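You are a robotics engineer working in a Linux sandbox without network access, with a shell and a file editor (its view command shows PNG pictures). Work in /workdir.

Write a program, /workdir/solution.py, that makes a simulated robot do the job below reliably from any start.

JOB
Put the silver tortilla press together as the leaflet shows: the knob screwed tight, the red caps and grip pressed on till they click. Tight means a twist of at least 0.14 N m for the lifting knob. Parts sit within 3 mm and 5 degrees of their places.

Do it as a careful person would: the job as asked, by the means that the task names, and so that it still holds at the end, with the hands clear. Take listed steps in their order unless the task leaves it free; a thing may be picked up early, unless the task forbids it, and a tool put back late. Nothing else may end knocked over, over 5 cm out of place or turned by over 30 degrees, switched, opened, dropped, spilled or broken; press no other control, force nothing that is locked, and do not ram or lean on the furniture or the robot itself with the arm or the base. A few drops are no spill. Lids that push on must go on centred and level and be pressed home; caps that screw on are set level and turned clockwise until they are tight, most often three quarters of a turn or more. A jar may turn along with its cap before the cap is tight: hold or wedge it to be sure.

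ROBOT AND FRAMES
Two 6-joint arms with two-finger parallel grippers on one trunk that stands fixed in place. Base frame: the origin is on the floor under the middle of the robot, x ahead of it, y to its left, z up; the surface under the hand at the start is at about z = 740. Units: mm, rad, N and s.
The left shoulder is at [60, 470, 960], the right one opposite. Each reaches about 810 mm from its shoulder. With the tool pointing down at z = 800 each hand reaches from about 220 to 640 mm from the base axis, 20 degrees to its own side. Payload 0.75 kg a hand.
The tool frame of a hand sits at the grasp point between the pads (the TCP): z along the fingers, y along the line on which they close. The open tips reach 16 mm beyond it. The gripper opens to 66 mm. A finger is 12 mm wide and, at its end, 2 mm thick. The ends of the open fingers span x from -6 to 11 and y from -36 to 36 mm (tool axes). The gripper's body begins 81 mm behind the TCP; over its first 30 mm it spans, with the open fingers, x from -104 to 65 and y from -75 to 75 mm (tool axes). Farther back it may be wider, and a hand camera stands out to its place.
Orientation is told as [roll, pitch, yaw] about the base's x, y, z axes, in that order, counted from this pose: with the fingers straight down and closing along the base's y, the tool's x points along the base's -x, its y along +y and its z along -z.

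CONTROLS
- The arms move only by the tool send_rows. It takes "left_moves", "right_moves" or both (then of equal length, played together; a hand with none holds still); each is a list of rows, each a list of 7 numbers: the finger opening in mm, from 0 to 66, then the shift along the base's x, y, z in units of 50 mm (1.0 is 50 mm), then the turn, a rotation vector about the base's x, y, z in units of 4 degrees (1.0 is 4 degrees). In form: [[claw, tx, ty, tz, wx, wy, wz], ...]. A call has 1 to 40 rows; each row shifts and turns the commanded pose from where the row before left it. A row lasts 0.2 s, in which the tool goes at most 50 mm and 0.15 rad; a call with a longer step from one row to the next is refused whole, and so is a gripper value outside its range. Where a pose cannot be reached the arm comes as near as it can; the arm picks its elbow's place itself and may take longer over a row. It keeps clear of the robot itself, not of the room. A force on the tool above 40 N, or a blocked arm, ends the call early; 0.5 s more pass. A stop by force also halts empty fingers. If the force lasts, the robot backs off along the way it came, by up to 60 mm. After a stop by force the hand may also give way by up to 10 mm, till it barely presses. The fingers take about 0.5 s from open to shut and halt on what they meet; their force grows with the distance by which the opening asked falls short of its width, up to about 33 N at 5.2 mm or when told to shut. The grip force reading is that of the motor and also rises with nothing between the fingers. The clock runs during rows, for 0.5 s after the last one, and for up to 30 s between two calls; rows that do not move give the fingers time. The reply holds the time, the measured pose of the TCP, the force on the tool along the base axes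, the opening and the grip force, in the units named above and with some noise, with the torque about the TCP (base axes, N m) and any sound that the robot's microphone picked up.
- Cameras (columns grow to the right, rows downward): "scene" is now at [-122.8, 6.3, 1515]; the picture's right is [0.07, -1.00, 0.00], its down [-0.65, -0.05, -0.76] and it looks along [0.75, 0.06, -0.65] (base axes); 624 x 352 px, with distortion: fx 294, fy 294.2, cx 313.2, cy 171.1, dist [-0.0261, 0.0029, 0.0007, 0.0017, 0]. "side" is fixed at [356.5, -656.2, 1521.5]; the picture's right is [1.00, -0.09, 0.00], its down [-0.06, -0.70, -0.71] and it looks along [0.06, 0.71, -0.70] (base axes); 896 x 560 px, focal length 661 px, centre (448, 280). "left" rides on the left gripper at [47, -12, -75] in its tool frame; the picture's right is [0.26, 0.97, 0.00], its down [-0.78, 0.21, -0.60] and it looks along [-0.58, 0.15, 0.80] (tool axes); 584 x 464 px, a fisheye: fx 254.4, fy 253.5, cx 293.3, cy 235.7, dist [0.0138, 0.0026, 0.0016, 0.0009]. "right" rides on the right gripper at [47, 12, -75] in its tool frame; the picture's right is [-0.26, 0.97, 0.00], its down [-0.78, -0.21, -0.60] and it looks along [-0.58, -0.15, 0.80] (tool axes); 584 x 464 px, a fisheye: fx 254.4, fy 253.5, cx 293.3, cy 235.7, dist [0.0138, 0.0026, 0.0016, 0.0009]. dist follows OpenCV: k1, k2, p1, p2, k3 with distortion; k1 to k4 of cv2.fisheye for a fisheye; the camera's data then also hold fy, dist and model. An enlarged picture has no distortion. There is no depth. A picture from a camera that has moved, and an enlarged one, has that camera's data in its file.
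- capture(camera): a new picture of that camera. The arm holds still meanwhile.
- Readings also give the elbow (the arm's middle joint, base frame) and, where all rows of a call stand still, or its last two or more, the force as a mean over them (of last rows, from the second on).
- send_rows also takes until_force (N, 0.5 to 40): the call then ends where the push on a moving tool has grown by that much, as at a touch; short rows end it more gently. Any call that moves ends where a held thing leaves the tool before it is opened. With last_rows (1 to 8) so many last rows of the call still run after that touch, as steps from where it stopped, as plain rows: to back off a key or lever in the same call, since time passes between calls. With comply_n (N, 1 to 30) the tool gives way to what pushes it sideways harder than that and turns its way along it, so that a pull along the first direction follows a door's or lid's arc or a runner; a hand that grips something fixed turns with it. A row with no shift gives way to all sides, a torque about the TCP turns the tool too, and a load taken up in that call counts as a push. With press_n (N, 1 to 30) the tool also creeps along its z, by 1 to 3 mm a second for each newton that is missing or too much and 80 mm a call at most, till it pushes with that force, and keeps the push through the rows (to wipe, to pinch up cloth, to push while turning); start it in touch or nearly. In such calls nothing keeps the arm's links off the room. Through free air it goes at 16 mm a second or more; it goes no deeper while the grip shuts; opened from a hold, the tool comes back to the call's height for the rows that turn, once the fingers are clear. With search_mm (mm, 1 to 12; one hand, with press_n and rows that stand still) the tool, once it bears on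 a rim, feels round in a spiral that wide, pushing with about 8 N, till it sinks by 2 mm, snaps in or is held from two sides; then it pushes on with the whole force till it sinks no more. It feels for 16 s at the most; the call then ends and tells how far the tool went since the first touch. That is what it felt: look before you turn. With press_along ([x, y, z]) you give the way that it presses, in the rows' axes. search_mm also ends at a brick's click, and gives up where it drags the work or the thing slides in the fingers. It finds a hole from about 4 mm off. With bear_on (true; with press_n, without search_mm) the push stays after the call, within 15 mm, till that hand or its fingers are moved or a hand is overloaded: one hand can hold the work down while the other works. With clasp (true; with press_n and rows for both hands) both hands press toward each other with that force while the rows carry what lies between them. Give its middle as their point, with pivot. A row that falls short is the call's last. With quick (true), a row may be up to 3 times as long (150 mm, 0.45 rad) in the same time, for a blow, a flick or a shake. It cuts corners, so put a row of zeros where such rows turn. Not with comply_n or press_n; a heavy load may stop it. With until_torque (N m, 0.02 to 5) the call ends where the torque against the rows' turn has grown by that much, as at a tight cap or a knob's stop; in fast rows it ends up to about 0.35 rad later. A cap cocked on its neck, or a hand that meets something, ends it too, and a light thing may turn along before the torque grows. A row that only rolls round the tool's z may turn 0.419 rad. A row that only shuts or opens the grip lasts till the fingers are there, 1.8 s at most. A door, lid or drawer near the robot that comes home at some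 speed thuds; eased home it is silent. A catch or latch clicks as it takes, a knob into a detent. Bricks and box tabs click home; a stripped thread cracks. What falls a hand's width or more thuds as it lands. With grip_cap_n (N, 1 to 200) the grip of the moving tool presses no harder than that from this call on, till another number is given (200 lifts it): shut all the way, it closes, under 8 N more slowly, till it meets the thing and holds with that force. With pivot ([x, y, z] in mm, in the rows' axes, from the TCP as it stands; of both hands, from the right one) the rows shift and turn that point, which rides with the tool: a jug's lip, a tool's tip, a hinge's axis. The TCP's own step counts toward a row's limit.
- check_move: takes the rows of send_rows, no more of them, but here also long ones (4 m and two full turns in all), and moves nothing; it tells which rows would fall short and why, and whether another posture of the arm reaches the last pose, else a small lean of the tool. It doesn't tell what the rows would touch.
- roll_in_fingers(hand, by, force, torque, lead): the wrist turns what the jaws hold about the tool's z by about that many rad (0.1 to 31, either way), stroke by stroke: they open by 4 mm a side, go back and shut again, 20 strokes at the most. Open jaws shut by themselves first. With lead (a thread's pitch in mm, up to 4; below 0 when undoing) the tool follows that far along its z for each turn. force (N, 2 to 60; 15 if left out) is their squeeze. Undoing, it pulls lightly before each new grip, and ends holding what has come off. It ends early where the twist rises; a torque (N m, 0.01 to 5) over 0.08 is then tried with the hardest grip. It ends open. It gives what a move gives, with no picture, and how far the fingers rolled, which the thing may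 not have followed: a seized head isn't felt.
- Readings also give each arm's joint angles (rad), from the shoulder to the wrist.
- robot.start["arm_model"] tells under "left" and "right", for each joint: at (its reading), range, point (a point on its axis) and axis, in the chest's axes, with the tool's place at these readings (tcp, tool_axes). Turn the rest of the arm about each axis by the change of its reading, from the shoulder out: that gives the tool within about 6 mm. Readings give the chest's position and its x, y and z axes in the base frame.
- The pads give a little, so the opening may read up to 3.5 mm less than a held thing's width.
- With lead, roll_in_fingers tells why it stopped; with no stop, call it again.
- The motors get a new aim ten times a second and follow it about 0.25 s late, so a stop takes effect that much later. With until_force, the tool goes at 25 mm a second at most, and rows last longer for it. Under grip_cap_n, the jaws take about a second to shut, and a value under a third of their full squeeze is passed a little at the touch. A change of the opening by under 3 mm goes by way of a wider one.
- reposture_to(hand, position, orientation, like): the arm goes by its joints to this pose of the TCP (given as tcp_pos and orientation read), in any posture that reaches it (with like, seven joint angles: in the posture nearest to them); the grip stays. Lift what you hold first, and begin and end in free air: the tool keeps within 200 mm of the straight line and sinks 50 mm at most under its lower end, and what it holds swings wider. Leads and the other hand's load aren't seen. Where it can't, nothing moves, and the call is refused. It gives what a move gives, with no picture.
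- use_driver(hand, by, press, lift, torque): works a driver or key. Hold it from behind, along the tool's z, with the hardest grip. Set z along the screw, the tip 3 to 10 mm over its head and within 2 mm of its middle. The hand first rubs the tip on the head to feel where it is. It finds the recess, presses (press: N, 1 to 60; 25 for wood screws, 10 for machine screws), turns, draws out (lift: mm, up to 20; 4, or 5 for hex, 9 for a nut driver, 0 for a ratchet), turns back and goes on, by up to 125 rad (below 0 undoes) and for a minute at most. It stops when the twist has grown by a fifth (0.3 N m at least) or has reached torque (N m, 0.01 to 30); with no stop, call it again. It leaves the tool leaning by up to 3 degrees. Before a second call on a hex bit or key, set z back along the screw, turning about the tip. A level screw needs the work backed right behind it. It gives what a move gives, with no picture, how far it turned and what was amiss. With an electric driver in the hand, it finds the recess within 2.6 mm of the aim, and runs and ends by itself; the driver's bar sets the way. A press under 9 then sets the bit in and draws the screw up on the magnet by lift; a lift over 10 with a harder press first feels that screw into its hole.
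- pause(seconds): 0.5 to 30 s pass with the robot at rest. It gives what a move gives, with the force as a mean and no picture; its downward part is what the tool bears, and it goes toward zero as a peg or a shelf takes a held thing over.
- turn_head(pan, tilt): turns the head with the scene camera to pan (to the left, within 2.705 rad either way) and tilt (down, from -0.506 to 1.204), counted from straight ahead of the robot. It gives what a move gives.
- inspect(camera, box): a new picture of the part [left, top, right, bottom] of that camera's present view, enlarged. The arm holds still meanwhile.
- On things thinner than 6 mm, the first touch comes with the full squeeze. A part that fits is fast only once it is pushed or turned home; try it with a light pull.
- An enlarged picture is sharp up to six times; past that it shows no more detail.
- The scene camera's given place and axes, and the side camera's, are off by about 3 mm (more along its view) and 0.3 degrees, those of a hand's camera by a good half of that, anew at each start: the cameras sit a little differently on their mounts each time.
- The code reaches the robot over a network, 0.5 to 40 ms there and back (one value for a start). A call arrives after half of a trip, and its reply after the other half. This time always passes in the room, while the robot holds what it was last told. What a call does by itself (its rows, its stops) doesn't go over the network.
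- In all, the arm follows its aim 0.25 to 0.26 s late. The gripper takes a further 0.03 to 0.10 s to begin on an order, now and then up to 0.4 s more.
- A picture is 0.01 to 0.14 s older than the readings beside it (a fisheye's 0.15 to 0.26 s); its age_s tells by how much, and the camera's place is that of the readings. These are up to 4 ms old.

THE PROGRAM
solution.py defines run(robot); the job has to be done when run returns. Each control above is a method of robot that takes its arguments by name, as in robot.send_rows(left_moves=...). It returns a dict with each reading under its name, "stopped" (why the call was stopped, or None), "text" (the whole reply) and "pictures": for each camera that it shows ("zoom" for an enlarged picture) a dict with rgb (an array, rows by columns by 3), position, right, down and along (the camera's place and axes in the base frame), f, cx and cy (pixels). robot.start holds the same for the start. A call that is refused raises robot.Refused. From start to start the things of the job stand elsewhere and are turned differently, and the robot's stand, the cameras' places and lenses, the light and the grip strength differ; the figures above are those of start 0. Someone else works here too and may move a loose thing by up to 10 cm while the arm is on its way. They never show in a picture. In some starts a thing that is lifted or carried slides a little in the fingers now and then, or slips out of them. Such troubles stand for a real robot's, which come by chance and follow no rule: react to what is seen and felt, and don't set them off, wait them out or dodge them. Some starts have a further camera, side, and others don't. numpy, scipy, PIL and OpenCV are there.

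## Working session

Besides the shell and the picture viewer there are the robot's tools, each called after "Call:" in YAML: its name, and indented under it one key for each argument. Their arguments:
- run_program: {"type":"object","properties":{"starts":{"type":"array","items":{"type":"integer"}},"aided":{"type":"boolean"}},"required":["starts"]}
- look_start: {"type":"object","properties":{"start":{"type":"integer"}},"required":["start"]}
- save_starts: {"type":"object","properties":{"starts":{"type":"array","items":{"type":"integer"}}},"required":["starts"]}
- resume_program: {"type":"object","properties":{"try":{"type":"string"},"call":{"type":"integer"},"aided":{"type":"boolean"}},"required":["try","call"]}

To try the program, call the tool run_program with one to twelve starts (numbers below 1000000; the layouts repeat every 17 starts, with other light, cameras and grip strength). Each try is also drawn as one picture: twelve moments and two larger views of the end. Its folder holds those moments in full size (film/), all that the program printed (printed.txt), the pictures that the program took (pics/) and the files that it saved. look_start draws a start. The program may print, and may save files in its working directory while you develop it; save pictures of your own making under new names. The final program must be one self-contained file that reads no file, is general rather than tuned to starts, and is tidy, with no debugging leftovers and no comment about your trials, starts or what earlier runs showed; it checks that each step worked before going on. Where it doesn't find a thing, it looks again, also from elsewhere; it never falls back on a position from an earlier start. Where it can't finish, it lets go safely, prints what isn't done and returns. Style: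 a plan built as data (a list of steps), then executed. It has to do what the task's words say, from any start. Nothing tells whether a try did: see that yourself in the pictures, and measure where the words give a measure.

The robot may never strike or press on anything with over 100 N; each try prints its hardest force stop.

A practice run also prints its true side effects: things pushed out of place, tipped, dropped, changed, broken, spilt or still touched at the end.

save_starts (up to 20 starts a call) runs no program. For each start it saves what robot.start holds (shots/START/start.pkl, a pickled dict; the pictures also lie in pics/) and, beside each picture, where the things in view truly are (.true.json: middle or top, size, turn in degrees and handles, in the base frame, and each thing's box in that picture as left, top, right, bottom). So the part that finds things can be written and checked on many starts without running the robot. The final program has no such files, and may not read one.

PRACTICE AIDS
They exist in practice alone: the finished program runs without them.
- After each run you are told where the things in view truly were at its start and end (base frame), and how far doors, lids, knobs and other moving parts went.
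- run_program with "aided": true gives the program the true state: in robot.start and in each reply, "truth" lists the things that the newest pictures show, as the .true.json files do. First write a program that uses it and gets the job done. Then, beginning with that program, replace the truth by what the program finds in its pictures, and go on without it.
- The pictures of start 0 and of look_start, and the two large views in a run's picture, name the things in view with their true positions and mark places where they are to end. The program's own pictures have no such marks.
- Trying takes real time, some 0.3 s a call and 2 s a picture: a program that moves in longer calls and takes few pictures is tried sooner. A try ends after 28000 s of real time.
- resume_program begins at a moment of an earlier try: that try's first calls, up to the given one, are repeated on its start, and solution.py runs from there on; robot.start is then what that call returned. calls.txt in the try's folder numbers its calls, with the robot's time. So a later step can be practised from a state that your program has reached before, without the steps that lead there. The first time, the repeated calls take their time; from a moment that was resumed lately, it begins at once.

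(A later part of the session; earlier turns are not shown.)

```bash
cd /workdir; cat src/k_plan.py src/k_kinds.py
```

```text
HEAVY, LIFT_REACH, LAY_REACH = 3.0, 508.0, 545.0


class Hold:
    """A hand's grasp of a part at some pose: the part's turn under it, its cost and the room that the arm takes up."""

    def __init__(self, hand, grasp, turn, opening, cost, spheres):
        self.hand, self.grasp, self.turn, self.opening = hand, grasp, turn, opening
        self.T, self.cost, self.spheres = turn @ grasp.T, cost, spheres
        self.drag = self.helper = None


def cheapest(options):
    return min(options, key=lambda option: option.cost, default=None)


def strain(hand, poses, postures):
    """How awkward the poses are for the arm and for its camera."""
    q, stretch = np.array(postures), max(hand.chain.stretch(T) for T in poses)
    return ((max(0, stretch - 555) / 30) ** 2 + 6 * max(0, 0.55 - q[:, 4].min()) + 3 * max(0, np.abs(q[:, [3, 5]]).max() - 2.5)
            + 0.1 * abs(q[0, 3]) + 0.03 * abs(q[0, 5]) + 2 * max(0, poses[0][2, :3] @ hand.mount[:3, 2] + 0.35))


def best_hold(hand, grasp, kind, T, way, obstacles, play=22.0, roll=0.15, reach=LIFT_REACH, spare=1.0, skew=0):
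    """The best turn of a grasp on a part at T, for the hand to come in and to move on by the way; or None.

    skew: the fingers come in turned by so many degrees, and turn the part as they shut."""
    options, best, opening = [], None, min(66.0, grasp.width + play)
    pinch = pose(None, apply(grasp.T, PINCH))
    turns = np.array([pinch @ turn(a) @ inv(pinch) for a in (skew, -skew)]) if skew else kind.turns
    tools = T @ turns @ grasp.T
    for i in np.flatnonzero((tools[:, 2, 2] < -0.2) & (np.abs(tools[:, 2, 1]) < roll)):
        poses = [tools[i], back(tools[i], 50), shifted(tools[i], way)]
        burden = hand.chain.leverage(tools[i]) * (kind.weight > HEAVY)
        if burden < reach and hand.chain.stretch(tools[i]) < 615:
            postures = [hand.posture(A, spare) for A in poses]
            if all(q is not None for q in postures) and np.ptp(postures, axis=0).max() < 1.2:
                options.append((strain(hand, poses, postures) + grasp.cost + max(0, burden - 490) / 8 * (reach < np.inf), i, postures))
    for cost, i, postures in sorted(options, key=lambda option: option[0]):
        if best is not None and cost + 0.35 > best.cost:
            break
        spheres = [hand.spheres(postures[0], opening)]
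        gap = gap_to(spheres[0], obstacles, 6.0)
        if gap > 0.5:
            spheres += [hand.spheres(q, opening) for q in postures[1:]]
            spheres.append((spheres[0] + spheres[1]) / 2)
            gap = gap_to(np.vstack(spheres[1:]), obstacles, gap)
        if gap > 0.5:
            spheres = np.vstack(spheres)
            cost += 2 / (gap + 1) + (14 - gap_to(spheres[spheres[:, 3] > 14], obstacles, 14.0)) / 7
            if best is None or cost < best.cost:
                best = Hold(hand, grasp, turns[i], opening, cost, spheres)
    return best


def all_holds(hands, grasps, kind, T, way, obstacles, **options):
    """The possible holds by their (hand, grasp)."""
    found = {(hand, grasp): best_hold(hand, grasp, kind, T, way, obstacles, **options) for hand in hands for grasp in grasps}
    return {key: hold for key, hold in found.items() if hold is not None}


def unrolled(kind, T):
    """The same pose of a lying round part, rolled about its axis so that its y axis is level."""
    if not kind.round or abs(T[2, 2]) > 0.9:
        return T
    return pose(tool_frame(T[:3, 2], np.cross(Z, T[:3, 2])), T[:3, 3])


def lift_of(part):
    """How far a part is raised when it is picked up: a standing pin has to clear its socket."""
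    return Z * (70 if part.kind is PIN and part.world[2, 2] > 0.9 else 45)


def drags(hand, part):
    """Poses to which a part can be slid, straight and towards the hand's side, shortest first; each with its cost."""
    T = part.world
    toward = unit((hand.chain.shoulder - T[:3, 3]) * (1, 1, 0))
    moves = [(far + 0.4 * abs(swerve) + abs(yaw), far, swerve, yaw) for far in range(30, 320, 20)
             for swerve in both_ways(0, 17, 35, 52, 70) for yaw in both_ways(0, 25, 50)]
    return [(cost / 150, shifted(pose(rot(Z * np.radians(yaw)) @ T[:3, :3], T[:3, 3]), far * turn(swerve)[:3, :3] @ toward))
            for cost, far, swerve, yaw in sorted(moves)]


def slides_free(room, part, end, obstacles, hold=None):
    """Whether a part, or else the hand that holds it, stays clear of things while the part is slid to a pose."""
    T = part.world
    spheres = as_spheres(part.points(), 0.0) if hold is None else hold.spheres[:2 * len(FINGER) + len(PALM) + 1]
    up = Z * (9 + max(0, room.on_floor(part.middle)[2] - part.points()[:, 2].min()))
    for s in np.linspace(1, 0, int(norm((end - T)[:3, 3]) // 20) + 2, endpoint=False):
        moved = apply(between(T, end, s) @ inv(T), spheres[:, :3]) + up
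        if gap_to(np.c_[moved, spheres[:, 3] + 7 * min(1, 2 * s)], obstacles, 1.0) <= 0:
            return False
    return True


def picks_of(hands, part, obstacles):
    """The holds by which a part can be lifted; a heavy one that lies far out is first dragged nearer."""
    kind, T, way = part.kind, unrolled(part.kind, part.world), lift_of(part)
    part.attach(part.parent, T if part.parent is None else part.T)
    found = all_holds(hands, kind.grasps, kind, T, way, obstacles, reach=np.inf)
    if kind.weight < HEAVY:
        return found or all_holds(hands, kind.grasps, kind, T, way, obstacles, play=11.0, spare=0.4)
    beside = [o for o in obstacles if o[1] is not part.solid]
    options = {hand: drags(hand, part) for hand in {hand for hand, _ in found}}
    free = cache(lambda hand, i: slides_free(hand.room, part, options[hand][i][1], beside))
    for (hand, grasp), hold in list(found.items()):
        if hand.chain.leverage(T @ hold.T) <= LIFT_REACH:
            hold.cost += max(0, hand.chain.leverage(T @ hold.T) - 490) / 8
        else:
            for i, (cost, end) in enumerate(options[hand]):
                if hand.chain.leverage(end @ hold.T) < LIFT_REACH - 15 and free(hand, i) \
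                        and slides_free(hand.room, part, end, beside, hold) \
                        and all(best_hold(hand, grasp, kind, between(T, end, s), way, beside, reach=np.inf) for s in (1, 0.5)):
                    hold.cost, hold.drag = hold.cost + 1 + cost, end
                    break
            else:
                del found[hand, grasp]
    return found


def slides_of(hands, part, obstacles):
    """Holds that cannot lift a part but slide it to where it can be grasped well."""
    kind, T, room = part.kind, part.world, hands[0].room
    beside = [o for o in obstacles if o[1] is not part.solid]

    def slides(hand, holds, reach):
        for cost, end in drags(hand, part) if holds else []:
            if room.inward(end[:3, 3]) > 30 and min(hand.chain.stretch(end @ g.T) for g in kind.grasps) < 555 \
                    and slides_free(room, part, end, beside) \
                    and all_holds([hand], kind.grasps, kind, end, lift_of(part), beside + [(inv(end), kind.solid)], reach=reach):
                found = {key: hold for key, hold in holds.items() if slides_free(room, part, end, beside, hold)
                         and best_hold(*key, kind, end, 0 * Z, beside, roll=0.3, reach=np.inf)}
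                for hold in found.values():
                    hold.cost, hold.drag = hold.cost + cost, end
                if found:
                    return found
        return {}

    for skew in (0, 14, 26):
        holds = {hand: all_holds([hand], kind.hauls, kind, T, 0 * Z, obstacles, play=22 + skew / 2, roll=0.3, reach=np.inf,
                                 spare=0.5, skew=skew) for hand in hands}
        for reach in (LIFT_REACH + 20, np.inf):
            found = {key: hold for hand in hands for key, hold in slides(hand, holds[hand], reach).items()}
            if found:
                return found
    return {}


def outside(zone, kind, T, margin=8.0):
    """Whether a part at T leaves the zone free; hands reach over low parts, but not over a standing grip."""
    points = apply(T, kind.points)
    return apart(zone, points[::3]) > margin + 85 * (points[:, 2].max() > 810)


def rests(room, part, hands, zone, count, ignored=()):
    """Free resting poses for a part outside a zone, at so many places that lie well for all of the hands."""
    kind, obstacles, found, taken = part.kind, room.obstacles(part, *ignored), [], []
    places = room.places(20.0)
    cost = sum((np.linalg.norm((places - h.chain.shoulder)[:, :2], axis=1) - 400) ** 2 for h in hands) \
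        + 30 * np.linalg.norm(places - part.middle, axis=1)
    ring = as_spheres(np.zeros((1, 3)), 17 if kind.solid.radius > 60 else 30)
    for place in places[np.argsort(cost)]:
        if all(norm(place - other) > 55 for other in taken) and apart(zone, [place]) > 15 \
                and gap_to(ring + (*(place + Z * (ring[0, 3] + 1)), 0), obstacles, 1.0) > 0:
            for stand in kind.stands(30, [tilt for tilt in kind.tilts if tilt < 180 or part.world[2, 2] < -0.9]):
                T = unrolled(kind, shifted(stand, place))
                points = part.points(T) * (1, 1, 0) + Z * (place[2] + ring[0, 3] + 1)
                if (place[2] == TABLE or room.inward(points).min() > 14) and outside(zone, kind, T, 24) \
                        and gap_to(as_spheres(points, ring[0, 3]), obstacles, 1.0) > 0:
                    found.append(T)
                    taken = [p for p in taken if p is not place] + [place]
            if len(taken) == count:
                break
    return found


def next_hop(room, part, picks, goals, zone, ignored=()):
    """The pick, the resting pose and the hold there that bring a part nearest to being picked by one of the goal holds.

    Its last rest lies outside the zone. Without goals, any rest outside the zone will do."""
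    kind, first = part.kind, cheapest(picks.values()).hand
    both, obstacles = (first, first.other), room.obstacles(part, first.tool, first.other.tool, *ignored)
    places = [T for hands in (both[:1], both[1:], both) for T in rests(room, part, hands, zone, 4 * len(hands), ignored)]

    @cache
    def hold(i, key):
        return best_hold(*key, kind, places[i], 45 * Z, obstacles + [(inv(places[i]), kind.solid)])

    def toll(i):
        """Lying round parts may roll."""
        return 4 * (kind.round and abs(places[i][2, 2]) < 0.9) + norm(places[i][:3, 3] - part.middle) / 600

    def costs_from_rests(values):
        """What the rest of the way costs from each place, given what it costs once the part is in each grasp."""
        costs = {i: [hold(i, key).cost + value for key, value in values.items() if hold(i, key)] for i in range(len(places))}
        return {i: min(options) + toll(i) for i, options in costs.items() if options}

    onward = costs_from_rests({key: goal.cost for key, goal in goals.items()}) if goals else {i: toll(i) for i in range(len(places))}
    for level in range(3):
        ways = [(picks[key].cost + hold(i, key).cost + cost, i, key) for i, cost in onward.items() for key in picks if hold(i, key)]
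        if ways:
            _, i, key = min(ways, key=lambda way: way[0])
            return picks[key], places[i], hold(i, key)
        if level == 2 or not onward:
            return None
        keys = [(hand, grasp) for hand in both for grasp in kind.grasps]
        costs = {key: [hold(i, key).cost + cost + 3 for i, cost in onward.items() if hold(i, key)] for key in keys}
        places += rests(room, part, both, [], 5, ignored) if zone and level == 0 else []
        onward = {**costs_from_rests({key: min(options) for key, options in costs.items() if options}), **onward}


class Seat:
    """Where a part belongs, as a pose on the part of another seat, with z pointing the way out.

    play: how far the seated part can shift and turn about its tip. mouth: how far out it first meets the other part.
    hover: from how far out it comes in. slants: those of the grasps that can put it there, each with a cost.
    backed: the grasps with which the other hand can hold the part that it goes on.
    spot and views: what the other hand's camera watches, and from where."""

    def __init__(self, kind, on, T, play, hover, mouth, slants=None, tip=(0, 0, 0), backed=(), spot=None, views=(Z,)):
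        self.kind, self.on, self.T, self.play, self.tip = kind, on, T, play, np.array(tip, float)
        self.hover, self.mouth, self.backed, self.views = hover, mouth, backed, np.array(views)
        self.grasps = {g: slants[g.slant] if slants else 0 for g in kind.grasps if not g.cost and (not slants or g.slant in slants)}
        self.on_base = T if on is None else on.on_base @ T
        self.spot = apply(self.on_base, self.tip + mouth * Z) if spot is None else np.array(spot, float)


def pin_seat(y, z):
    return Seat(PIN, BASE_SEAT, pose(rot(Y * -np.pi / 2), (35.8, y, z)), (1.5, 1.5, 3, 0.03, 0.03, 0), 80, 60, {-48: 4, -60: 0.7, -75: 0},
                views=[vec(-0.2, k, 0.9) for k in (1, -1)])


def cap_seat(pin):
    return Seat(CAP, pin, pose(rot(X * np.pi), 11.3 * Z), (0.5, 0.5, 3, 0.01, 0.01, 0), 36, 11.5, {a: max(abs(a) - 40, 0) / 8 for a in SLANTS[:7]},
                backed=PIN.grasps[:11])


BASE_SEAT = Seat(BASE, None, np.eye(4), None, 0, 0)
LOWER_SEAT = Seat(LOWER, BASE_SEAT, pose(None, DISC_Z * Z), (1.5, 1.5, 0.4, 0.004, 0.004, 0.05), 55, 5, spot=(0, 0, 30))
UPPER_SEAT = Seat(UPPER, BASE_SEAT, pose(None, (0, -0.4, 31.6)), (1, 1.4, 0.6, 0.005, 0.005, 0.03), 58, 24,
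                  tip=(0, 110.4, 11.7), views=[vec(k * 0.4, 0.4, 1) for k in (1, -1)])
HINGE_PIN = pin_seat(FORK, HINGE_Z)
HINGE_CAP = cap_seat(HINGE_PIN)
KNOB_SEAT = Seat(KNOB, UPPER_SEAT, pose(None, STUD), (0.5, 0.5, 4, 0.01, 0.01, 0), 34, 11.9, {0: 0})
LEVER_SEAT = Seat(LEVER, BASE_SEAT, pose(rot(X * -0.01), (0, -FORK, PIVOT_Z)), (0.4, 2, 0.3, 0.008, 0.02, 0.03), 55, 24,
                  views=[vec(k * 0.7, -0.1, 1) for k in (1, -1)])
PIVOT_PIN = pin_seat(-FORK, PIVOT_Z)
PIVOT_CAP = cap_seat(PIVOT_PIN)
GRIP_SEAT = Seat(GRIP, LEVER_SEAT, pose(rot(X * -np.pi / 2), 164.5 * Y), (0.5, 0.5, 3, 0.01, 0.01, 0), 55, 35.5,
                 backed=[g for y in (115, 80) for g in flat_grasps(vec(0, y, -1), X, 13.8, LEANS)[::2]])
SEATS = [BASE_SEAT, LOWER_SEAT, UPPER_SEAT, HINGE_PIN, HINGE_CAP, KNOB_SEAT, LEVER_SEAT, PIVOT_PIN, PIVOT_CAP, GRIP_SEAT]


def seat_holds(hands, seat, base, obstacles, spare=1.0):
    """The holds that put a part into its seat when the base stands at that pose, the press built up to there."""
    obstacles = obstacles + [(inv(base @ s.on_base), s.kind.solid) for s in SEATS[:SEATS.index(seat) + 1]]
    T, options = base @ seat.on_base, dict(play=15.0, roll=0.9, reach=LAY_REACH + 15 * (1 - spare), spare=spare)
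    found = all_holds(hands, seat.grasps, seat.kind, T, seat.hover * T[:3, 2], obstacles, **options)
    for hold in found.values():
        hold.cost += seat.grasps[hold.grasp]
    if seat.backed and found:
        others, T = {hand.other for hand, _ in found}, base @ seat.on.on_base
        helpers = all_holds(others, seat.backed, seat.on.kind, T, 0 * Z, obstacles, **options)
        for key, hold in list(found.items()):
            hold.helper = next((h for h in sorted(helpers.values(), key=lambda h: h.cost)
                                if h.hand is not hold.hand and gap_between(h.spheres, hold.spheres) > 22), None)
            if hold.helper is None:
                del found[key]
            else:
                hold.cost += hold.helper.cost
    return found


def lookout(hand, point, sides, busy, nearest=85):
    """A free pose from which the hand's camera sees a point, from one of the sides and past the busy spheres; or None."""
    obstacles, options, best = hand.room.obstacles(hand.tool, hand.other.tool), [], (np.inf, None)
    for side in (rot(Z * a) @ X for a in np.arange(18) * np.pi / 9):
        for R in (tool_frame(lean(tilt, side), np.cross(Z, side)) @ rot(Z * k * np.pi / 2) for tilt in (15, 35, 55) for k in range(4)):
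            for distance in nearest + vec(0, 45, 90):
                T = pose(R, point - distance * R[:, 2])
                eye = apply(T, hand.mount[:3, 3])
                options.append((3 * (1 - (unit(sides) @ unit(eye - point)).max()) + distance / 200, T, eye))
    for cost, T, eye in sorted(options, key=lambda option: option[0]):
        q = hand.posture(T, 1.0) if cost < best[0] else None
        sight = np.c_[np.linspace(eye, point + 40 * unit(eye - point), 10), np.linspace(0, 10, 10)]
        if q is not None and gap_between(sight, busy) > 0:
            spheres, cost = hand.spheres(q, 66), cost + 0.3 * strain(hand, [T], [q])
            if cost < best[0] and gap_between(spheres, busy) > 40 and gap_to(spheres, obstacles) > 25:
                best = cost, T
    return best[1]
PINCH = vec(0.7, 0, 11)


class Grasp:
    """The tool's pose on a part, with the pads pinching it at a point where it is so wide; a shallow one has a cost."""

    def __init__(self, point, approach, closing, width, slant, cost=0):
        R = tool_frame(approach, closing)
        self.T, self.width, self.slant, self.cost = pose(R, point - R @ PINCH), width, slant, cost


def lean(degrees, toward):
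    return np.sin(np.radians(degrees)) * toward - np.cos(np.radians(degrees)) * Z


def flat_grasps(point, closing, width, slants, roll=0):
    """Pinches of two upright faces, the hand either way round."""
    R = rot(np.cross(Z, closing) * np.radians(roll))
    return [Grasp(point, R @ lean(a, np.cross(Z, closing)), k * R @ closing, width + abs(roll) / 5, a, abs(roll) / 7)
            for a in slants for k in (1, -1)]


def round_grasps(height, width, slants, cost=0):
    """Pinches of a round part; at slant 0 the fingers point along it, to the end that goes on first."""
    return [Grasp(height * Z, lean(a, X), Y, width, a, cost) for a in slants]


class Kind:
    """A sort of part: its shape, its weight, the score of a sure sighting, the tilts at which it rests, the turns
    that leave it the same, its grasps, further grasps that only serve to slide it, and the piece of it that has a tone."""

    def __init__(self, name, solid, weight, score, tilts, turns, grasps, hauls=(), patch=None):
        self.name, self.solid, self.weight, self.score, self.tilts = name, solid, weight, score, tilts
        self.turns, self.grasps, self.hauls, self.patch = np.array(turns), grasps, hauls, patch or solid
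        self.points = solid.edges[::len(solid.edges) // 90 + 1, :3]
        self.round = len(turns) > 2

    def stands(self, step, tilts=None):
        """Its resting poses about the origin, a step in degrees apart."""
        found = []
        for tilt in self.tilts if tilts is None else tilts:
            for yaw in [0] if self.round and tilt % 180 == 0 else np.arange(0, 360, step):
                R = rot(Z * np.radians(yaw)) @ rot(X * np.radians(tilt))
                x, y, _ = R @ self.solid.centre
                found.append(pose(R, (-x, -y, -(self.solid.edges[:, :3] @ R[2]).min())))
        return found


def both_ways(*angles):
    return [k * a for a in angles for k in ((1, -1) if a else (1,))]


LEANS, SLANTS = both_ways(0, 15, 30, 40, 50, 58), both_ways(0, 20, 40, 48, 60, 75, 90, 115, 135, 150, 180)
SAME, ROUND = [turn(0)], [turn(a) for a in range(0, 360, 15)]
BASE = Kind('base', base_solid(), 16, 0.48, (0,), SAME, [],
            flat_grasps(vec(0, -FORK, 56), X, 48.4, LEANS) + flat_grasps(vec(0, FORK, 38), X, 48.4, LEANS))
LOWER = Kind('lower plate', lower_solid(), 1.2, 0.72, (0,), [turn(0), turn(180)], flat_grasps(vec(97, 0, 15), X, 12.1, LEANS))
UPPER = Kind('upper plate', upper_solid(), 6.4, 0.62, (0,), SAME, flat_grasps(vec(0, 12, 22), X, 11.6, LEANS),
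             [g for roll in (0, 14, -14) for point, width in ((vec(0, 12, 27), 11.6), (vec(0, -58, 26), 11.6), (vec(0, 110, 13), 32))
              for g in flat_grasps(point, X, width, LEANS[3:], roll)])
LEVER = Kind('lever', lever_solid(), 0.9, 0.62, (-1.4,), [turn(0), pose(rot(Y * np.pi))],
             flat_grasps(vec(0, 35, -1), X, 13.8, LEANS)[1::2], flat_grasps(vec(0, 135, -1), X, 13.8, LEANS),
             patch=Solid(6.0, 'grey').box((-5, 5), (30, 200), (5, 7)).done())
PIN = Kind('pin', pin_solid(), 0.3, 0.54, (83.3,), ROUND, round_grasps(74, 21.8, SLANTS[:-6]),
           patch=Solid(1.6, 'dark').rod((0, 0, 0), Z, (60, 80), 10.9).done())
CAP = Kind('cap', cap_solid(), 0.1, 0.66, (0, 90, 180), ROUND,
           round_grasps(13, 21.8, SLANTS[:-8]) + round_grasps(7, 21.8, SLANTS[-6:-1]) + round_grasps(17.5, 21.8, both_ways(45, 55), 6))
GRIP = Kind('grip', grip_solid(), 0.3, 0.75, (0, 90), ROUND, round_grasps(50, 24, SLANTS[:-6]))
KNOB = Kind('knob', knob_solid(), 0.2, 0.58, (0, 69.5, 90, 180), ROUND,
            round_grasps(22.5, 29.6, SLANTS[:-6]) + round_grasps(17, 29.6, SLANTS[-6:-2]))
FEET = np.array([(x, y, 0.0) for x in (-56, 56) for y in (-56, 56)])
BOARD = Solid(12.0).box((-165, 165), (-390, 390), (TABLE, BOARD_TOP), 1.0, 0.3).done()
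```

```bash
cd /workdir; cat src/k_haul.py; cat dev/hook.py; cat dev/ld.py
```

```text
CORNERS = np.array([(x, y, 0.0) for x in (-24, 24) for y in (-123, 123)])
WORKSPACE = np.array([(x, y, 0.0) for x in (-150, 150) for y in (-135, 150)])
MOST_WRING = 760.0


def station_cost(hands, T, obstacles, lifters, spare=1.0):
    """How awkward it is to build the press with the base at T. lifters: the hands that can fetch the upper plate."""
    cost = 0.0
    for seat in (HINGE_PIN, PIVOT_PIN, KNOB_SEAT, UPPER_SEAT, HINGE_CAP, PIVOT_CAP, GRIP_SEAT, LOWER_SEAT, LEVER_SEAT):
        holds = seat_holds(lifters if seat is UPPER_SEAT else hands, seat, T, obstacles, spare)
        if not holds:
            return np.inf
        cost += cheapest(holds.values()).cost
    return cost


def stations(hands, base, obstacles, beside, lifters, count=6):
    """Some good poses for the base at the front of the bench, each with its cost; beside: what stays till it is there."""
    room, options, found = hands[0].room, [], []
    for yaw, nearest in ((90, 388), (-90, 343)):
        for x in range(nearest, 460, 12):
            for y in range(-75, 116, 19):
                T = room.standing(shifted(turn(yaw), (x, y, 0)))
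                if np.abs(room.inward(apply(T, FEET)) + 8).min() > 13 \
                        and gap_to(as_spheres(base.points(T) + 16 * Z, 14), obstacles + beside, 1.0) > 0:
                    burden = min(h.chain.leverage(T @ UPPER_SEAT.T @ g.T) for h in lifters for g in UPPER.grasps[:14])
                    effort = 60 * norm(rotvec(T[:3, :3] @ base.T[:3, :3].T)) + abs(y - base.T[1, 3]) / 5
                    options.append((effort + max(burden, 490) + abs(y) / 3 + x / 4, T))
    for _, T in sorted(options, key=lambda option: option[0]):
        cost = station_cost(hands, T, obstacles, lifters)
        if cost < np.inf:
            found.append((cost, T))
        if len(found) == count:
            break
    return sorted(found, key=lambda option: option[0])


def plan_view(T):
    """A pose as seen from above: its place and its x axis, as complex numbers."""
    return T[0, 3] + 1j * T[1, 3], np.exp(1j * np.arctan2(T[1, 0], T[0, 0]))


class Hauls:
    """Ways to draw the base between poses by one of its forks, which goes straight, flat or with that end raised."""

    def __init__(self, hands, a, b, end, raised):
        self.end, self.raised, self.room = end, raised, hands[0].room
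        share, fork = np.linspace(0, 1, 17)[:, None], 1j * end * FORK
        swing, move = np.angle(b[1] / a[1]), b[0] - a[0] + fork * (b[1] - a[1])
        self.axis = a[1] * np.exp(1j * share * swing)
        hitch = a[0] + fork * a[1] + share * move
        self.middle = hitch - fork * self.axis
        pole, spread, friction = (166, 56, 6.0) if raised else (110, 79, 9.0)
        slip = move / (1j * end * self.axis) - 1j * pole * swing
        share = friction / (np.hypot(np.abs(slip), spread * swing) + 1e-6)
        self.force, self.wring = share * slip * 1j * end * self.axis, share * (spread ** 2 * swing - pole * slip.imag)
        wring = np.abs(self.wring).max(0)
        out = np.min([np.abs(hitch - complex(*h.chain.shoulder[:2])).max(0) for h in hands], 0)
        self.cost = 2 + 3 * raised + (np.abs(move) + 60 * np.abs(swing)) / 150 + (wring / 500) ** 4 + np.maximum(out - 560, 0) / 30
        for part in [p for p in self.room.parts if p.kind is not BASE]:
            d = (complex(*part.middle[:2]) - self.middle) / self.axis
            in_the_way = np.hypot(d.real, np.maximum(np.abs(d.imag) - 40, 0)).min(0) < 100 + min(part.solid.radius, 80)
            self.cost += in_the_way * (1.5 + max(0, part.middle[0] - 600) / 15)
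        self.cost[(wring > MOST_WRING) | (hitch.real.min(0) < 215) | (out > (600 if raised else 700)) | self.catch()] = np.inf

    def inward(self, points):
        p = self.middle[..., None] + self.axis[..., None] * (points[:, 0] + 1j * points[:, 1])
        return self.room.inward(np.stack([p.real, p.imag, 0 * p.real], -1))

    def catch(self):
        """Whether a foot, or a fork whose feet are both off the board, would run against the board's edge."""
        feet = self.inward(FEET)
        low = np.tile(np.maximum(feet[..., :2], feet[..., 2:]) < 0, 2)
        down = (FEET[:, 1] * self.end < 0) | (not self.raised)

        def meets(inward, off):
            least = np.minimum.accumulate(inward)
            return (down & (least < off) & (inward - least > 6) & (inward > -10)).any((0, 2))

        return meets(feet + 9, 8) | meets(np.where(low, self.inward(CORNERS), 30), 0)


class Haul:
    """One of those ways, with the hold for it if there is one."""

    def __init__(self, hauls, i, hands, base, obstacles):
        self.room, self.end, self.raised, self.cost = hauls.room, hauls.end, hauls.raised, hauls.cost[i]
        self.force, self.wring, self.hold = hauls.force[:, i], hauls.wring[:, i], None
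        self.poses = [pose(rot(Z * np.angle(a)), (p.real, p.imag, 0)) for p, a in zip(hauls.middle[:, i], hauls.axis[:, i])]
        start, *poses = [self.room.standing(self.poses[0])] + [self.stance(T) for T in self.poses[2::2]]
        if any(gap_to(as_spheres(base.points(T) + 28 * Z, 10), obstacles, 1.0) < 0 for T in poses):
            return
        grasps = [g for g in BASE.hauls if g.T[1, 3] * self.end > 0]
        options = dict(roll=0.2, reach=LIFT_REACH + 20 if self.raised else np.inf)
        holds = all_holds(hands, grasps, BASE, poses[-1], 0 * Z, obstacles + [(inv(poses[-1]), base.solid)], **options)
        for hold in sorted(holds.values(), key=lambda h: h.cost - abs(h.grasp.slant) / 60):
            hand, first = hold.hand, best_hold(hold.hand, hold.grasp, BASE, start, 0 * Z, obstacles, **options)
            if first and hand.straight([T @ hold.T for T in poses], 40.0, hand.posture(start @ hold.T)) \
                    and all(best_hold(hand, hold.grasp, BASE, T, 0 * Z, obstacles, **options) for T in poses[1:-1:2]):
                self.hold, self.spheres = first, np.vstack([first.spheres, hold.spheres])
                return

    def stance(self, T):
        """The base's pose on the way."""
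        if not self.raised:
            return self.room.standing(T)
        heel = self.room.on_floor(apply(T, FEET[FEET[:, 1] * self.end < 0]), 7.0).mean(0)
        tilt = self.end * np.arcsin((BOARD_TOP + 5 - heel[2]) / 112)
        return pose(T[:3, :3] @ rot(X * tilt), heel) @ pose(None, 56 * self.end * Y)


def plan_hauls(hands, base, station, obstacles):
    """One haul that ends at the station, or two with a stop in between; none if no such way is found."""
    a, b = plan_view(base.T), plan_view(station)
    places = (a[0] + b[0]) / 2 + grid(X, Y, 200, 20.0)[:, :2] @ (1, 1j)
    turns = np.sqrt(a[1] / b[1]) * b[1] * np.exp(1j * np.radians(np.arange(-60, 61, 10)))
    stops = np.r_[b[0], np.repeat(places, len(turns))], np.r_[b[1], np.tile(turns, len(places))]
    modes = [(end, raised) for end in (1, -1) for raised in (False, True)]
    legs = [[Hauls(hands, *ends, *mode) for mode in modes] for ends in ((a, stops), (stops, b))]
    first, second = (np.array([hauls.cost for hauls in leg]) for leg in legs)
    second[:, 0] = 0
    second[:, np.abs(legs[0][0].inward(FEET)[-1] + 8).min(1) < 10] += 4
    cost = first[:, None] + second
    for _ in range(60):
        j, k, i = np.unravel_index(cost.argmin(), cost.shape)
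        if cost[j, k, i] == np.inf:
            break
        alike = (np.abs(stops[0] - stops[0][i]) < 35) & (np.abs(stops[1] - stops[1][i]) < 0.25)
        hauls = [Haul(legs[0][j], i, hands, base, obstacles)]
        if hauls[0].hold is None:
            cost[j, :, alike] = np.inf
            continue
        hauls += [Haul(legs[1][k], i, hands, base, obstacles)] if i else []
        if hauls[-1].hold is not None:
            return hauls
        cost[:, k, alike] = np.inf
    return []
import io, os, pickle, sys, time, traceback
np.set_printoptions(precision=1, suppress=True, linewidth=200)
DEV = dict(calls=0, clock=0.0, truth={}, shots=0, t0=time.time(), job=None)
os.makedirs('ov', exist_ok=True)
def log(*a):
    with open('log.txt', 'a') as f: print(f"[{DEV['calls']} {DEV['clock']:.0f}/{time.time() - DEV['t0']:.0f}]", *a, file=f)
def fm(v, n=1): return '(' + ' '.join(f'{x:.{n}f}' for x in np.ravel(v)) + ')'
def six(T): return fm(np.r_[T[:3, 3], np.degrees(rotvec(T[:3, :3]))])
def where(T):
    tilt = np.degrees(np.arccos(np.clip(T[2, 2], -1, 1))); a = T[:3, 2] if 45 < tilt < 135 else T[:3, 0]
    return f'({T[0,3]:.0f},{T[1,3]:.0f},{T[2,3]:.0f} y{np.degrees(np.arctan2(a[1], a[0])):.0f} t{tilt:.0f})'
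class Counted:
    def __init__(s, r): s.r, s.start, s.Refused = r, r.start, r.Refused
    def __getattr__(s, name):
        def call(**k):
            DEV['calls'] += 1
            if time.time() - DEV['t0'] > MOST_TIME: raise KeyboardInterrupt
            r = getattr(s.r, name)(**k)
            DEV['clock'] = r.get('clock', DEV['clock'])
            if r.get('truth'): DEV['truth'] = r['truth']
            if r.get('stopped') or r.get('heard') or 'out of reach' in r['text']:
                log('  !', name, 'stopped:', r.get('stopped'), 'heard:', r.get('heard'), 'OOR' * ('out of reach' in r['text']))
            with open('calls.pk', 'ab') as f:
                pickle.dump((DEV['calls'], name, k, {a: b for a, b in r.items() if a not in ('pictures', 'arm_model')}), f)
            return r
        return call
def shared():
    d = {}
    for n, v in list(globals().items()):
        if isinstance(v, (type, Kind, Seat, Solid)) and not n.startswith('_'): d[n] = v
        if isinstance(v, Kind):
            d[n + '.solid'] = v.solid
            d.update({f'{n}.g{i}': g for i, g in enumerate(list(v.grasps) + list(v.hauls))})
    return {n: v for n, v in d.items() if not isinstance(v, type) or v.__module__ == Job.__module__}
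def dumps(job):
    ids = {id(v): n for n, v in shared().items()}; ids[id(DEV['job'].robot)] = 'robot'
    class P(pickle.Pickler):
        def persistent_id(s, o): return 'none' if isinstance(o, View) else ids.get(id(o))
        def reducer_override(s, o):
            if type(o).__module__ == Job.__module__ and not isinstance(o, type): return object.__new__, (type(o),), o.__dict__
            return NotImplemented
    for h in DEV['job'].hands: h.reply = {k: v for k, v in h.reply.items() if k not in ('pictures', 'arm_model')}
    b = io.BytesIO(); P(b).dump(job)
    return b.getvalue()
def save_state(job, i):
    pickle.dump((i, dumps(job)), open(f"st_{DEV['calls']}.pkl", 'wb'))
def load_state(robot, blob):
    d = dict(shared(), robot=robot, none=None)
    class U(pickle.Unpickler):
        def persistent_load(s, n): return d[n]
    job = U(io.BytesIO(blob)).load()
    j = job if isinstance(job, Job) else job[0]
    j.head.tiles = []
    for p in j.room.parts: p.__dict__.setdefault('missed', [])
    for h in j.hands: h.__dict__.setdefault('lens', np.eye(4)); h.__dict__.setdefault('gains', 1.0)
    j.head.__dict__.setdefault('gains', 1.0)
    j.room.__dict__.setdefault('trunk', j.room.fixed[1])
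    for t in j.room.fixed + [s for h in j.hands for s in h.shapes()]: t.solid.cones = [c if len(c) == 5 else (*c, 50.0) for c in t.solid.cones]
    return job
def overlay(shots, bodies, blockers):
    ims = []
    for view, camera in shots:
        im = cv2.resize(view.rgb[..., ::-1], None, fx=2, fy=2, interpolation=cv2.INTER_CUBIC)
        for b in bodies:
            q = visible_edges(view, camera, b, list(bodies) + blockers)[0]
            for u, v in view.pixels(q) * 2 + 0.5: cv2.circle(im, (int(u * 4), int(v * 4)), 4, (0, 255, 0) if b.parent is None or isinstance(b.parent, Part) else (0, 255, 255), -1, 8, 2)
        ims.append(im)
    DEV['shots'] += 1
    cv2.imwrite(f"ov/{DEV['calls']:04d}.jpg", np.hstack(ims), [cv2.IMWRITE_JPEG_QUALITY, 80])
_align = align
def align(shots, hands, parts, span, floor):
    room = hands[0].room
    bodies = [p for p in room.parts if any(p.root is q.root for q in parts)]
    rel = [[inv(h.now) @ p.world for p in parts] for h in hands]
    blob = dumps((DEV['job'], [({k: x for k, x in v.__dict__.items() if k != 'levels'}, c) for v, c in shots], hands, parts, span))
    quality = _align(shots, hands, parts, span, floor); ok = quality >= floor
    if not ok or len(hands) > 1 and span > NEAR or any(p.kind is LEVER for p in parts) or min(p.score / p.kind.score for p in parts) < 0.8:
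        open(f"lk_{DEV['calls']}_{span:.0f}.pk", 'wb').write(blob)
    moved = ' '.join(fm(apply(inv(hands[0].now) @ p.world, p.solid.centre) - apply(r, p.solid.centre)) for p, r in zip(parts, rel[0]))
    log('   look', ''.join(h.side[0] for h in hands), f'{span:.0f}', 'ok' if ok else 'FAIL', ' '.join(f'{p.name[:5]}:{p.score:.2f}/{p.count:.0f}' for p in bodies), moved,
        'tool', ' '.join(six(h.tool.T) for h in hands), *(['held', six(h.held.T @ h.grasp.T)] for h in hands[:1] if h.held is not None and False),
        ''.join(' slip' + six(h.held.T @ h.grasp.T) for h in hands if h.held is not None))
    overlay(shots, bodies, hands[0].shapes() + hands[0].other.shapes())
    return quality
def traced(owner, name, before=None, after=None):
    old = owner[name] if isinstance(owner, dict) else getattr(owner, name)
    def new(*a, **k):
        if before: log(before(*a, **k))
        r = old(*a, **k)
        if after: log(after(*a, **k))
        return r
    owner.__setitem__(name, new) if isinstance(owner, dict) else setattr(owner, name, new)
G = globals()
traced(G, 'take', lambda h, p, hold: f' take {h.side} {p.name} {where(p.world)} s{hold.grasp.slant} c{hold.cost:.1f}',
       lambda h, p, hold: f'  pinched w{h.width:.1f} off {six(inv(p.world @ hold.T) @ h.now)}')
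traced(G, 'put', lambda h, T: f' put {where(T)}')
traced(G, 'draw', lambda h, poses, f: f' draw to {where(poses[-1])}', lambda h, poses, f: f'  drawn {where(h.held.world)}')
traced(G, 'haul_base', lambda j, h, d: f' haul e{h.end} raised {h.raised} w{np.abs(h.wring).max():.0f} to {where(h.poses[-1])}', lambda j, h, d: f'  hauled {where(j.base.T)}')
traced(Job, 'survey', None, lambda j: ' survey ' + ' '.join(f'{p.name[:5]}{where(p.world)}' for p in [j.base] + j.loose()) + f' drift {fm(j.room.drift)}')
traced(Fitting, 'steer', None, lambda s, p, *a, **k: f'  steer {fm(p)} -> {fm(s.error())}')
traced(Fitting, 'push', None, lambda s, p, *a, **k: f'  push {fm(p)} -> {fm(s.error())}')
traced(Fitting, 'look', None, lambda s, *a: f'    error {fm(s.error())} mid {fm(s.error(s.part.solid.centre))} base {where(s.job.base.T)}')
traced(Fitting, 'squeeze', None, lambda s, f, **k: f'  squeeze {f} -> {fm(s.error())} {s.job.room.latched}')
traced(Fitting, 'leave', None, lambda s: '  left; misfits ' + ' '.join(f'{p.name[:5]}{fm(misfit(p))}' for p in s.job.room.parts if p.seat not in (None, BASE_SEAT) and isinstance(p.parent, Part)))
traced(G, 'straighten', lambda h, p, hold: f' straighten {h.side} {p.name} s{hold.grasp.slant} c{hold.cost:.1f}')
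traced(G, 'rummage', None, lambda s, l, b: f'    {l.name} slid {six(inv(l.seat.T) @ l.parent.T)}')
traced(Job, 'look_over', None, lambda j, *a: '  over; misfits ' + ' '.join(f'{p.name[:5]}{fm(misfit(p))}' for p in j.room.parts if p.seat not in (None, BASE_SEAT)))
traced(Hand, 'roll', None, lambda h, a, *b, **k: f'  roll {a:.2f} -> {h.q[5] * h.chain.sign:.2f} twist {h.twist:.2f} w{h.width:.1f}')
_recover = Job.recover
def recover(job):
    e = sys.exc_info()
    if e[1]:
        log('TROUBLE', e[1], '@', ' '.join(f.name for f in traceback.extract_tb(e[2])[1:] if f.name != 'new'))
        if not isinstance(e[1], (Trouble, job.robot.Refused)): log(traceback.format_exc())
        open(f"tr_{DEV['calls']}.pk", 'wb').write(dumps(job))
        print(f"[{DEV['calls']}]", str(e[1])[:80]); DEV['troubles'] = DEV.get('troubles', 0) + 1
        if DEV['troubles'] > MOST_TROUBLES: raise KeyboardInterrupt
    _recover(job)
Job.recover = recover
MOST_TROUBLES, LAST_STEP, MOST_TIME = 12, 99, 4800
def run(robot):
    robot = Counted(robot)
    first, job = (STATE[0], load_state(robot, STATE[1])) if 'STATE' in G else (0, Job(robot))
    DEV['job'] = job
    try:
        for i, (name, step, seat) in list(enumerate(PLAN))[first:LAST_STEP + 1]:
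            log('STEP', i, name); save_state(job, i)
            reason = carry_through(job, step, seat, fresh=i == 0)
            if reason is not None:
                return print('FAILED', name, reason)
        save_state(job, i + 1)
        job.recover()
        print('DONE', f"real {time.time() - DEV['t0']:.0f}")
    except KeyboardInterrupt: print('gave up at', name)
    except Exception: log(traceback.format_exc()); print('CRASH', traceback.format_exc()[-120:])
"""helpers: load(run, call) -> job from a saved state"""
import sys,os
_argv=sys.argv; sys.argv=sys.argv[:1]
os.environ['OMP_NUM_THREADS']='1'
for m in 'geom cam solid fit kin arm parts kinds room hand find look plan haul job steps'.split():
    exec(compile(open(f'/workdir/src/k_{m}.py').read(),f'/workdir/src/k_{m}.py','exec'))
os.makedirs('/tmp/w',exist_ok=True); os.chdir('/tmp/w'); exec(open('/workdir/dev/hook.py').read()); sys.argv=_argv
def calls(run):
    f=open(f'/workdir/runs/{run}/calls.pk','rb'); out={}
    while True:
        try: n,*r=pickle.load(f); out[n]=r
        except EOFError: return out
def load(run,call): return load_state(None,pickle.load(open(f'/workdir/runs/{run}/st_{call}.pkl','rb'))[1])
import json
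def picture(run,name):
    d=json.load(open(f'/workdir/runs/{run}/pics/{name}.json')); d['rgb']=cv2.imread(f'/workdir/runs/{run}/pics/{name}.png')[...,::-1].copy(); return d
def draw_on(view,bodies,blockers=(),camera=None,k=1.0):
    im=cv2.resize(view.rgb[...,::-1],None,fx=k,fy=k)
    for b in bodies:
        for u,v in view.pixels(visible_edges(view,camera or Frame(view.T),b,list(blockers))[0])*k+(k-1)/2: cv2.circle(im,(int(u*4),int(v*4)),4,(0,255,0),-1,8,2)
    return im
def look_state(run,name):
    job,shots,hands,parts,span=load_state(None,open(f'/workdir/runs/{run}/{name}.pk','rb').read()); DEV['job']=job; out=[]
    for d,c in shots:
        v=object.__new__(View); v.__dict__.update(d); v.levels={}; out.append((v,c))
    return job,out,hands,parts,span
def crop_on(view,camera,bodies,blockers,point,half=60,k=5):
    im=draw_on(view,bodies,blockers,camera,k); u,v=(view.pixels(apply(inv(camera.world),point))*k).astype(int); h=half*k
    return cv2.copyMakeBorder(im,h,h,h,h,0)[v:v+2*h,u:u+2*h]
```

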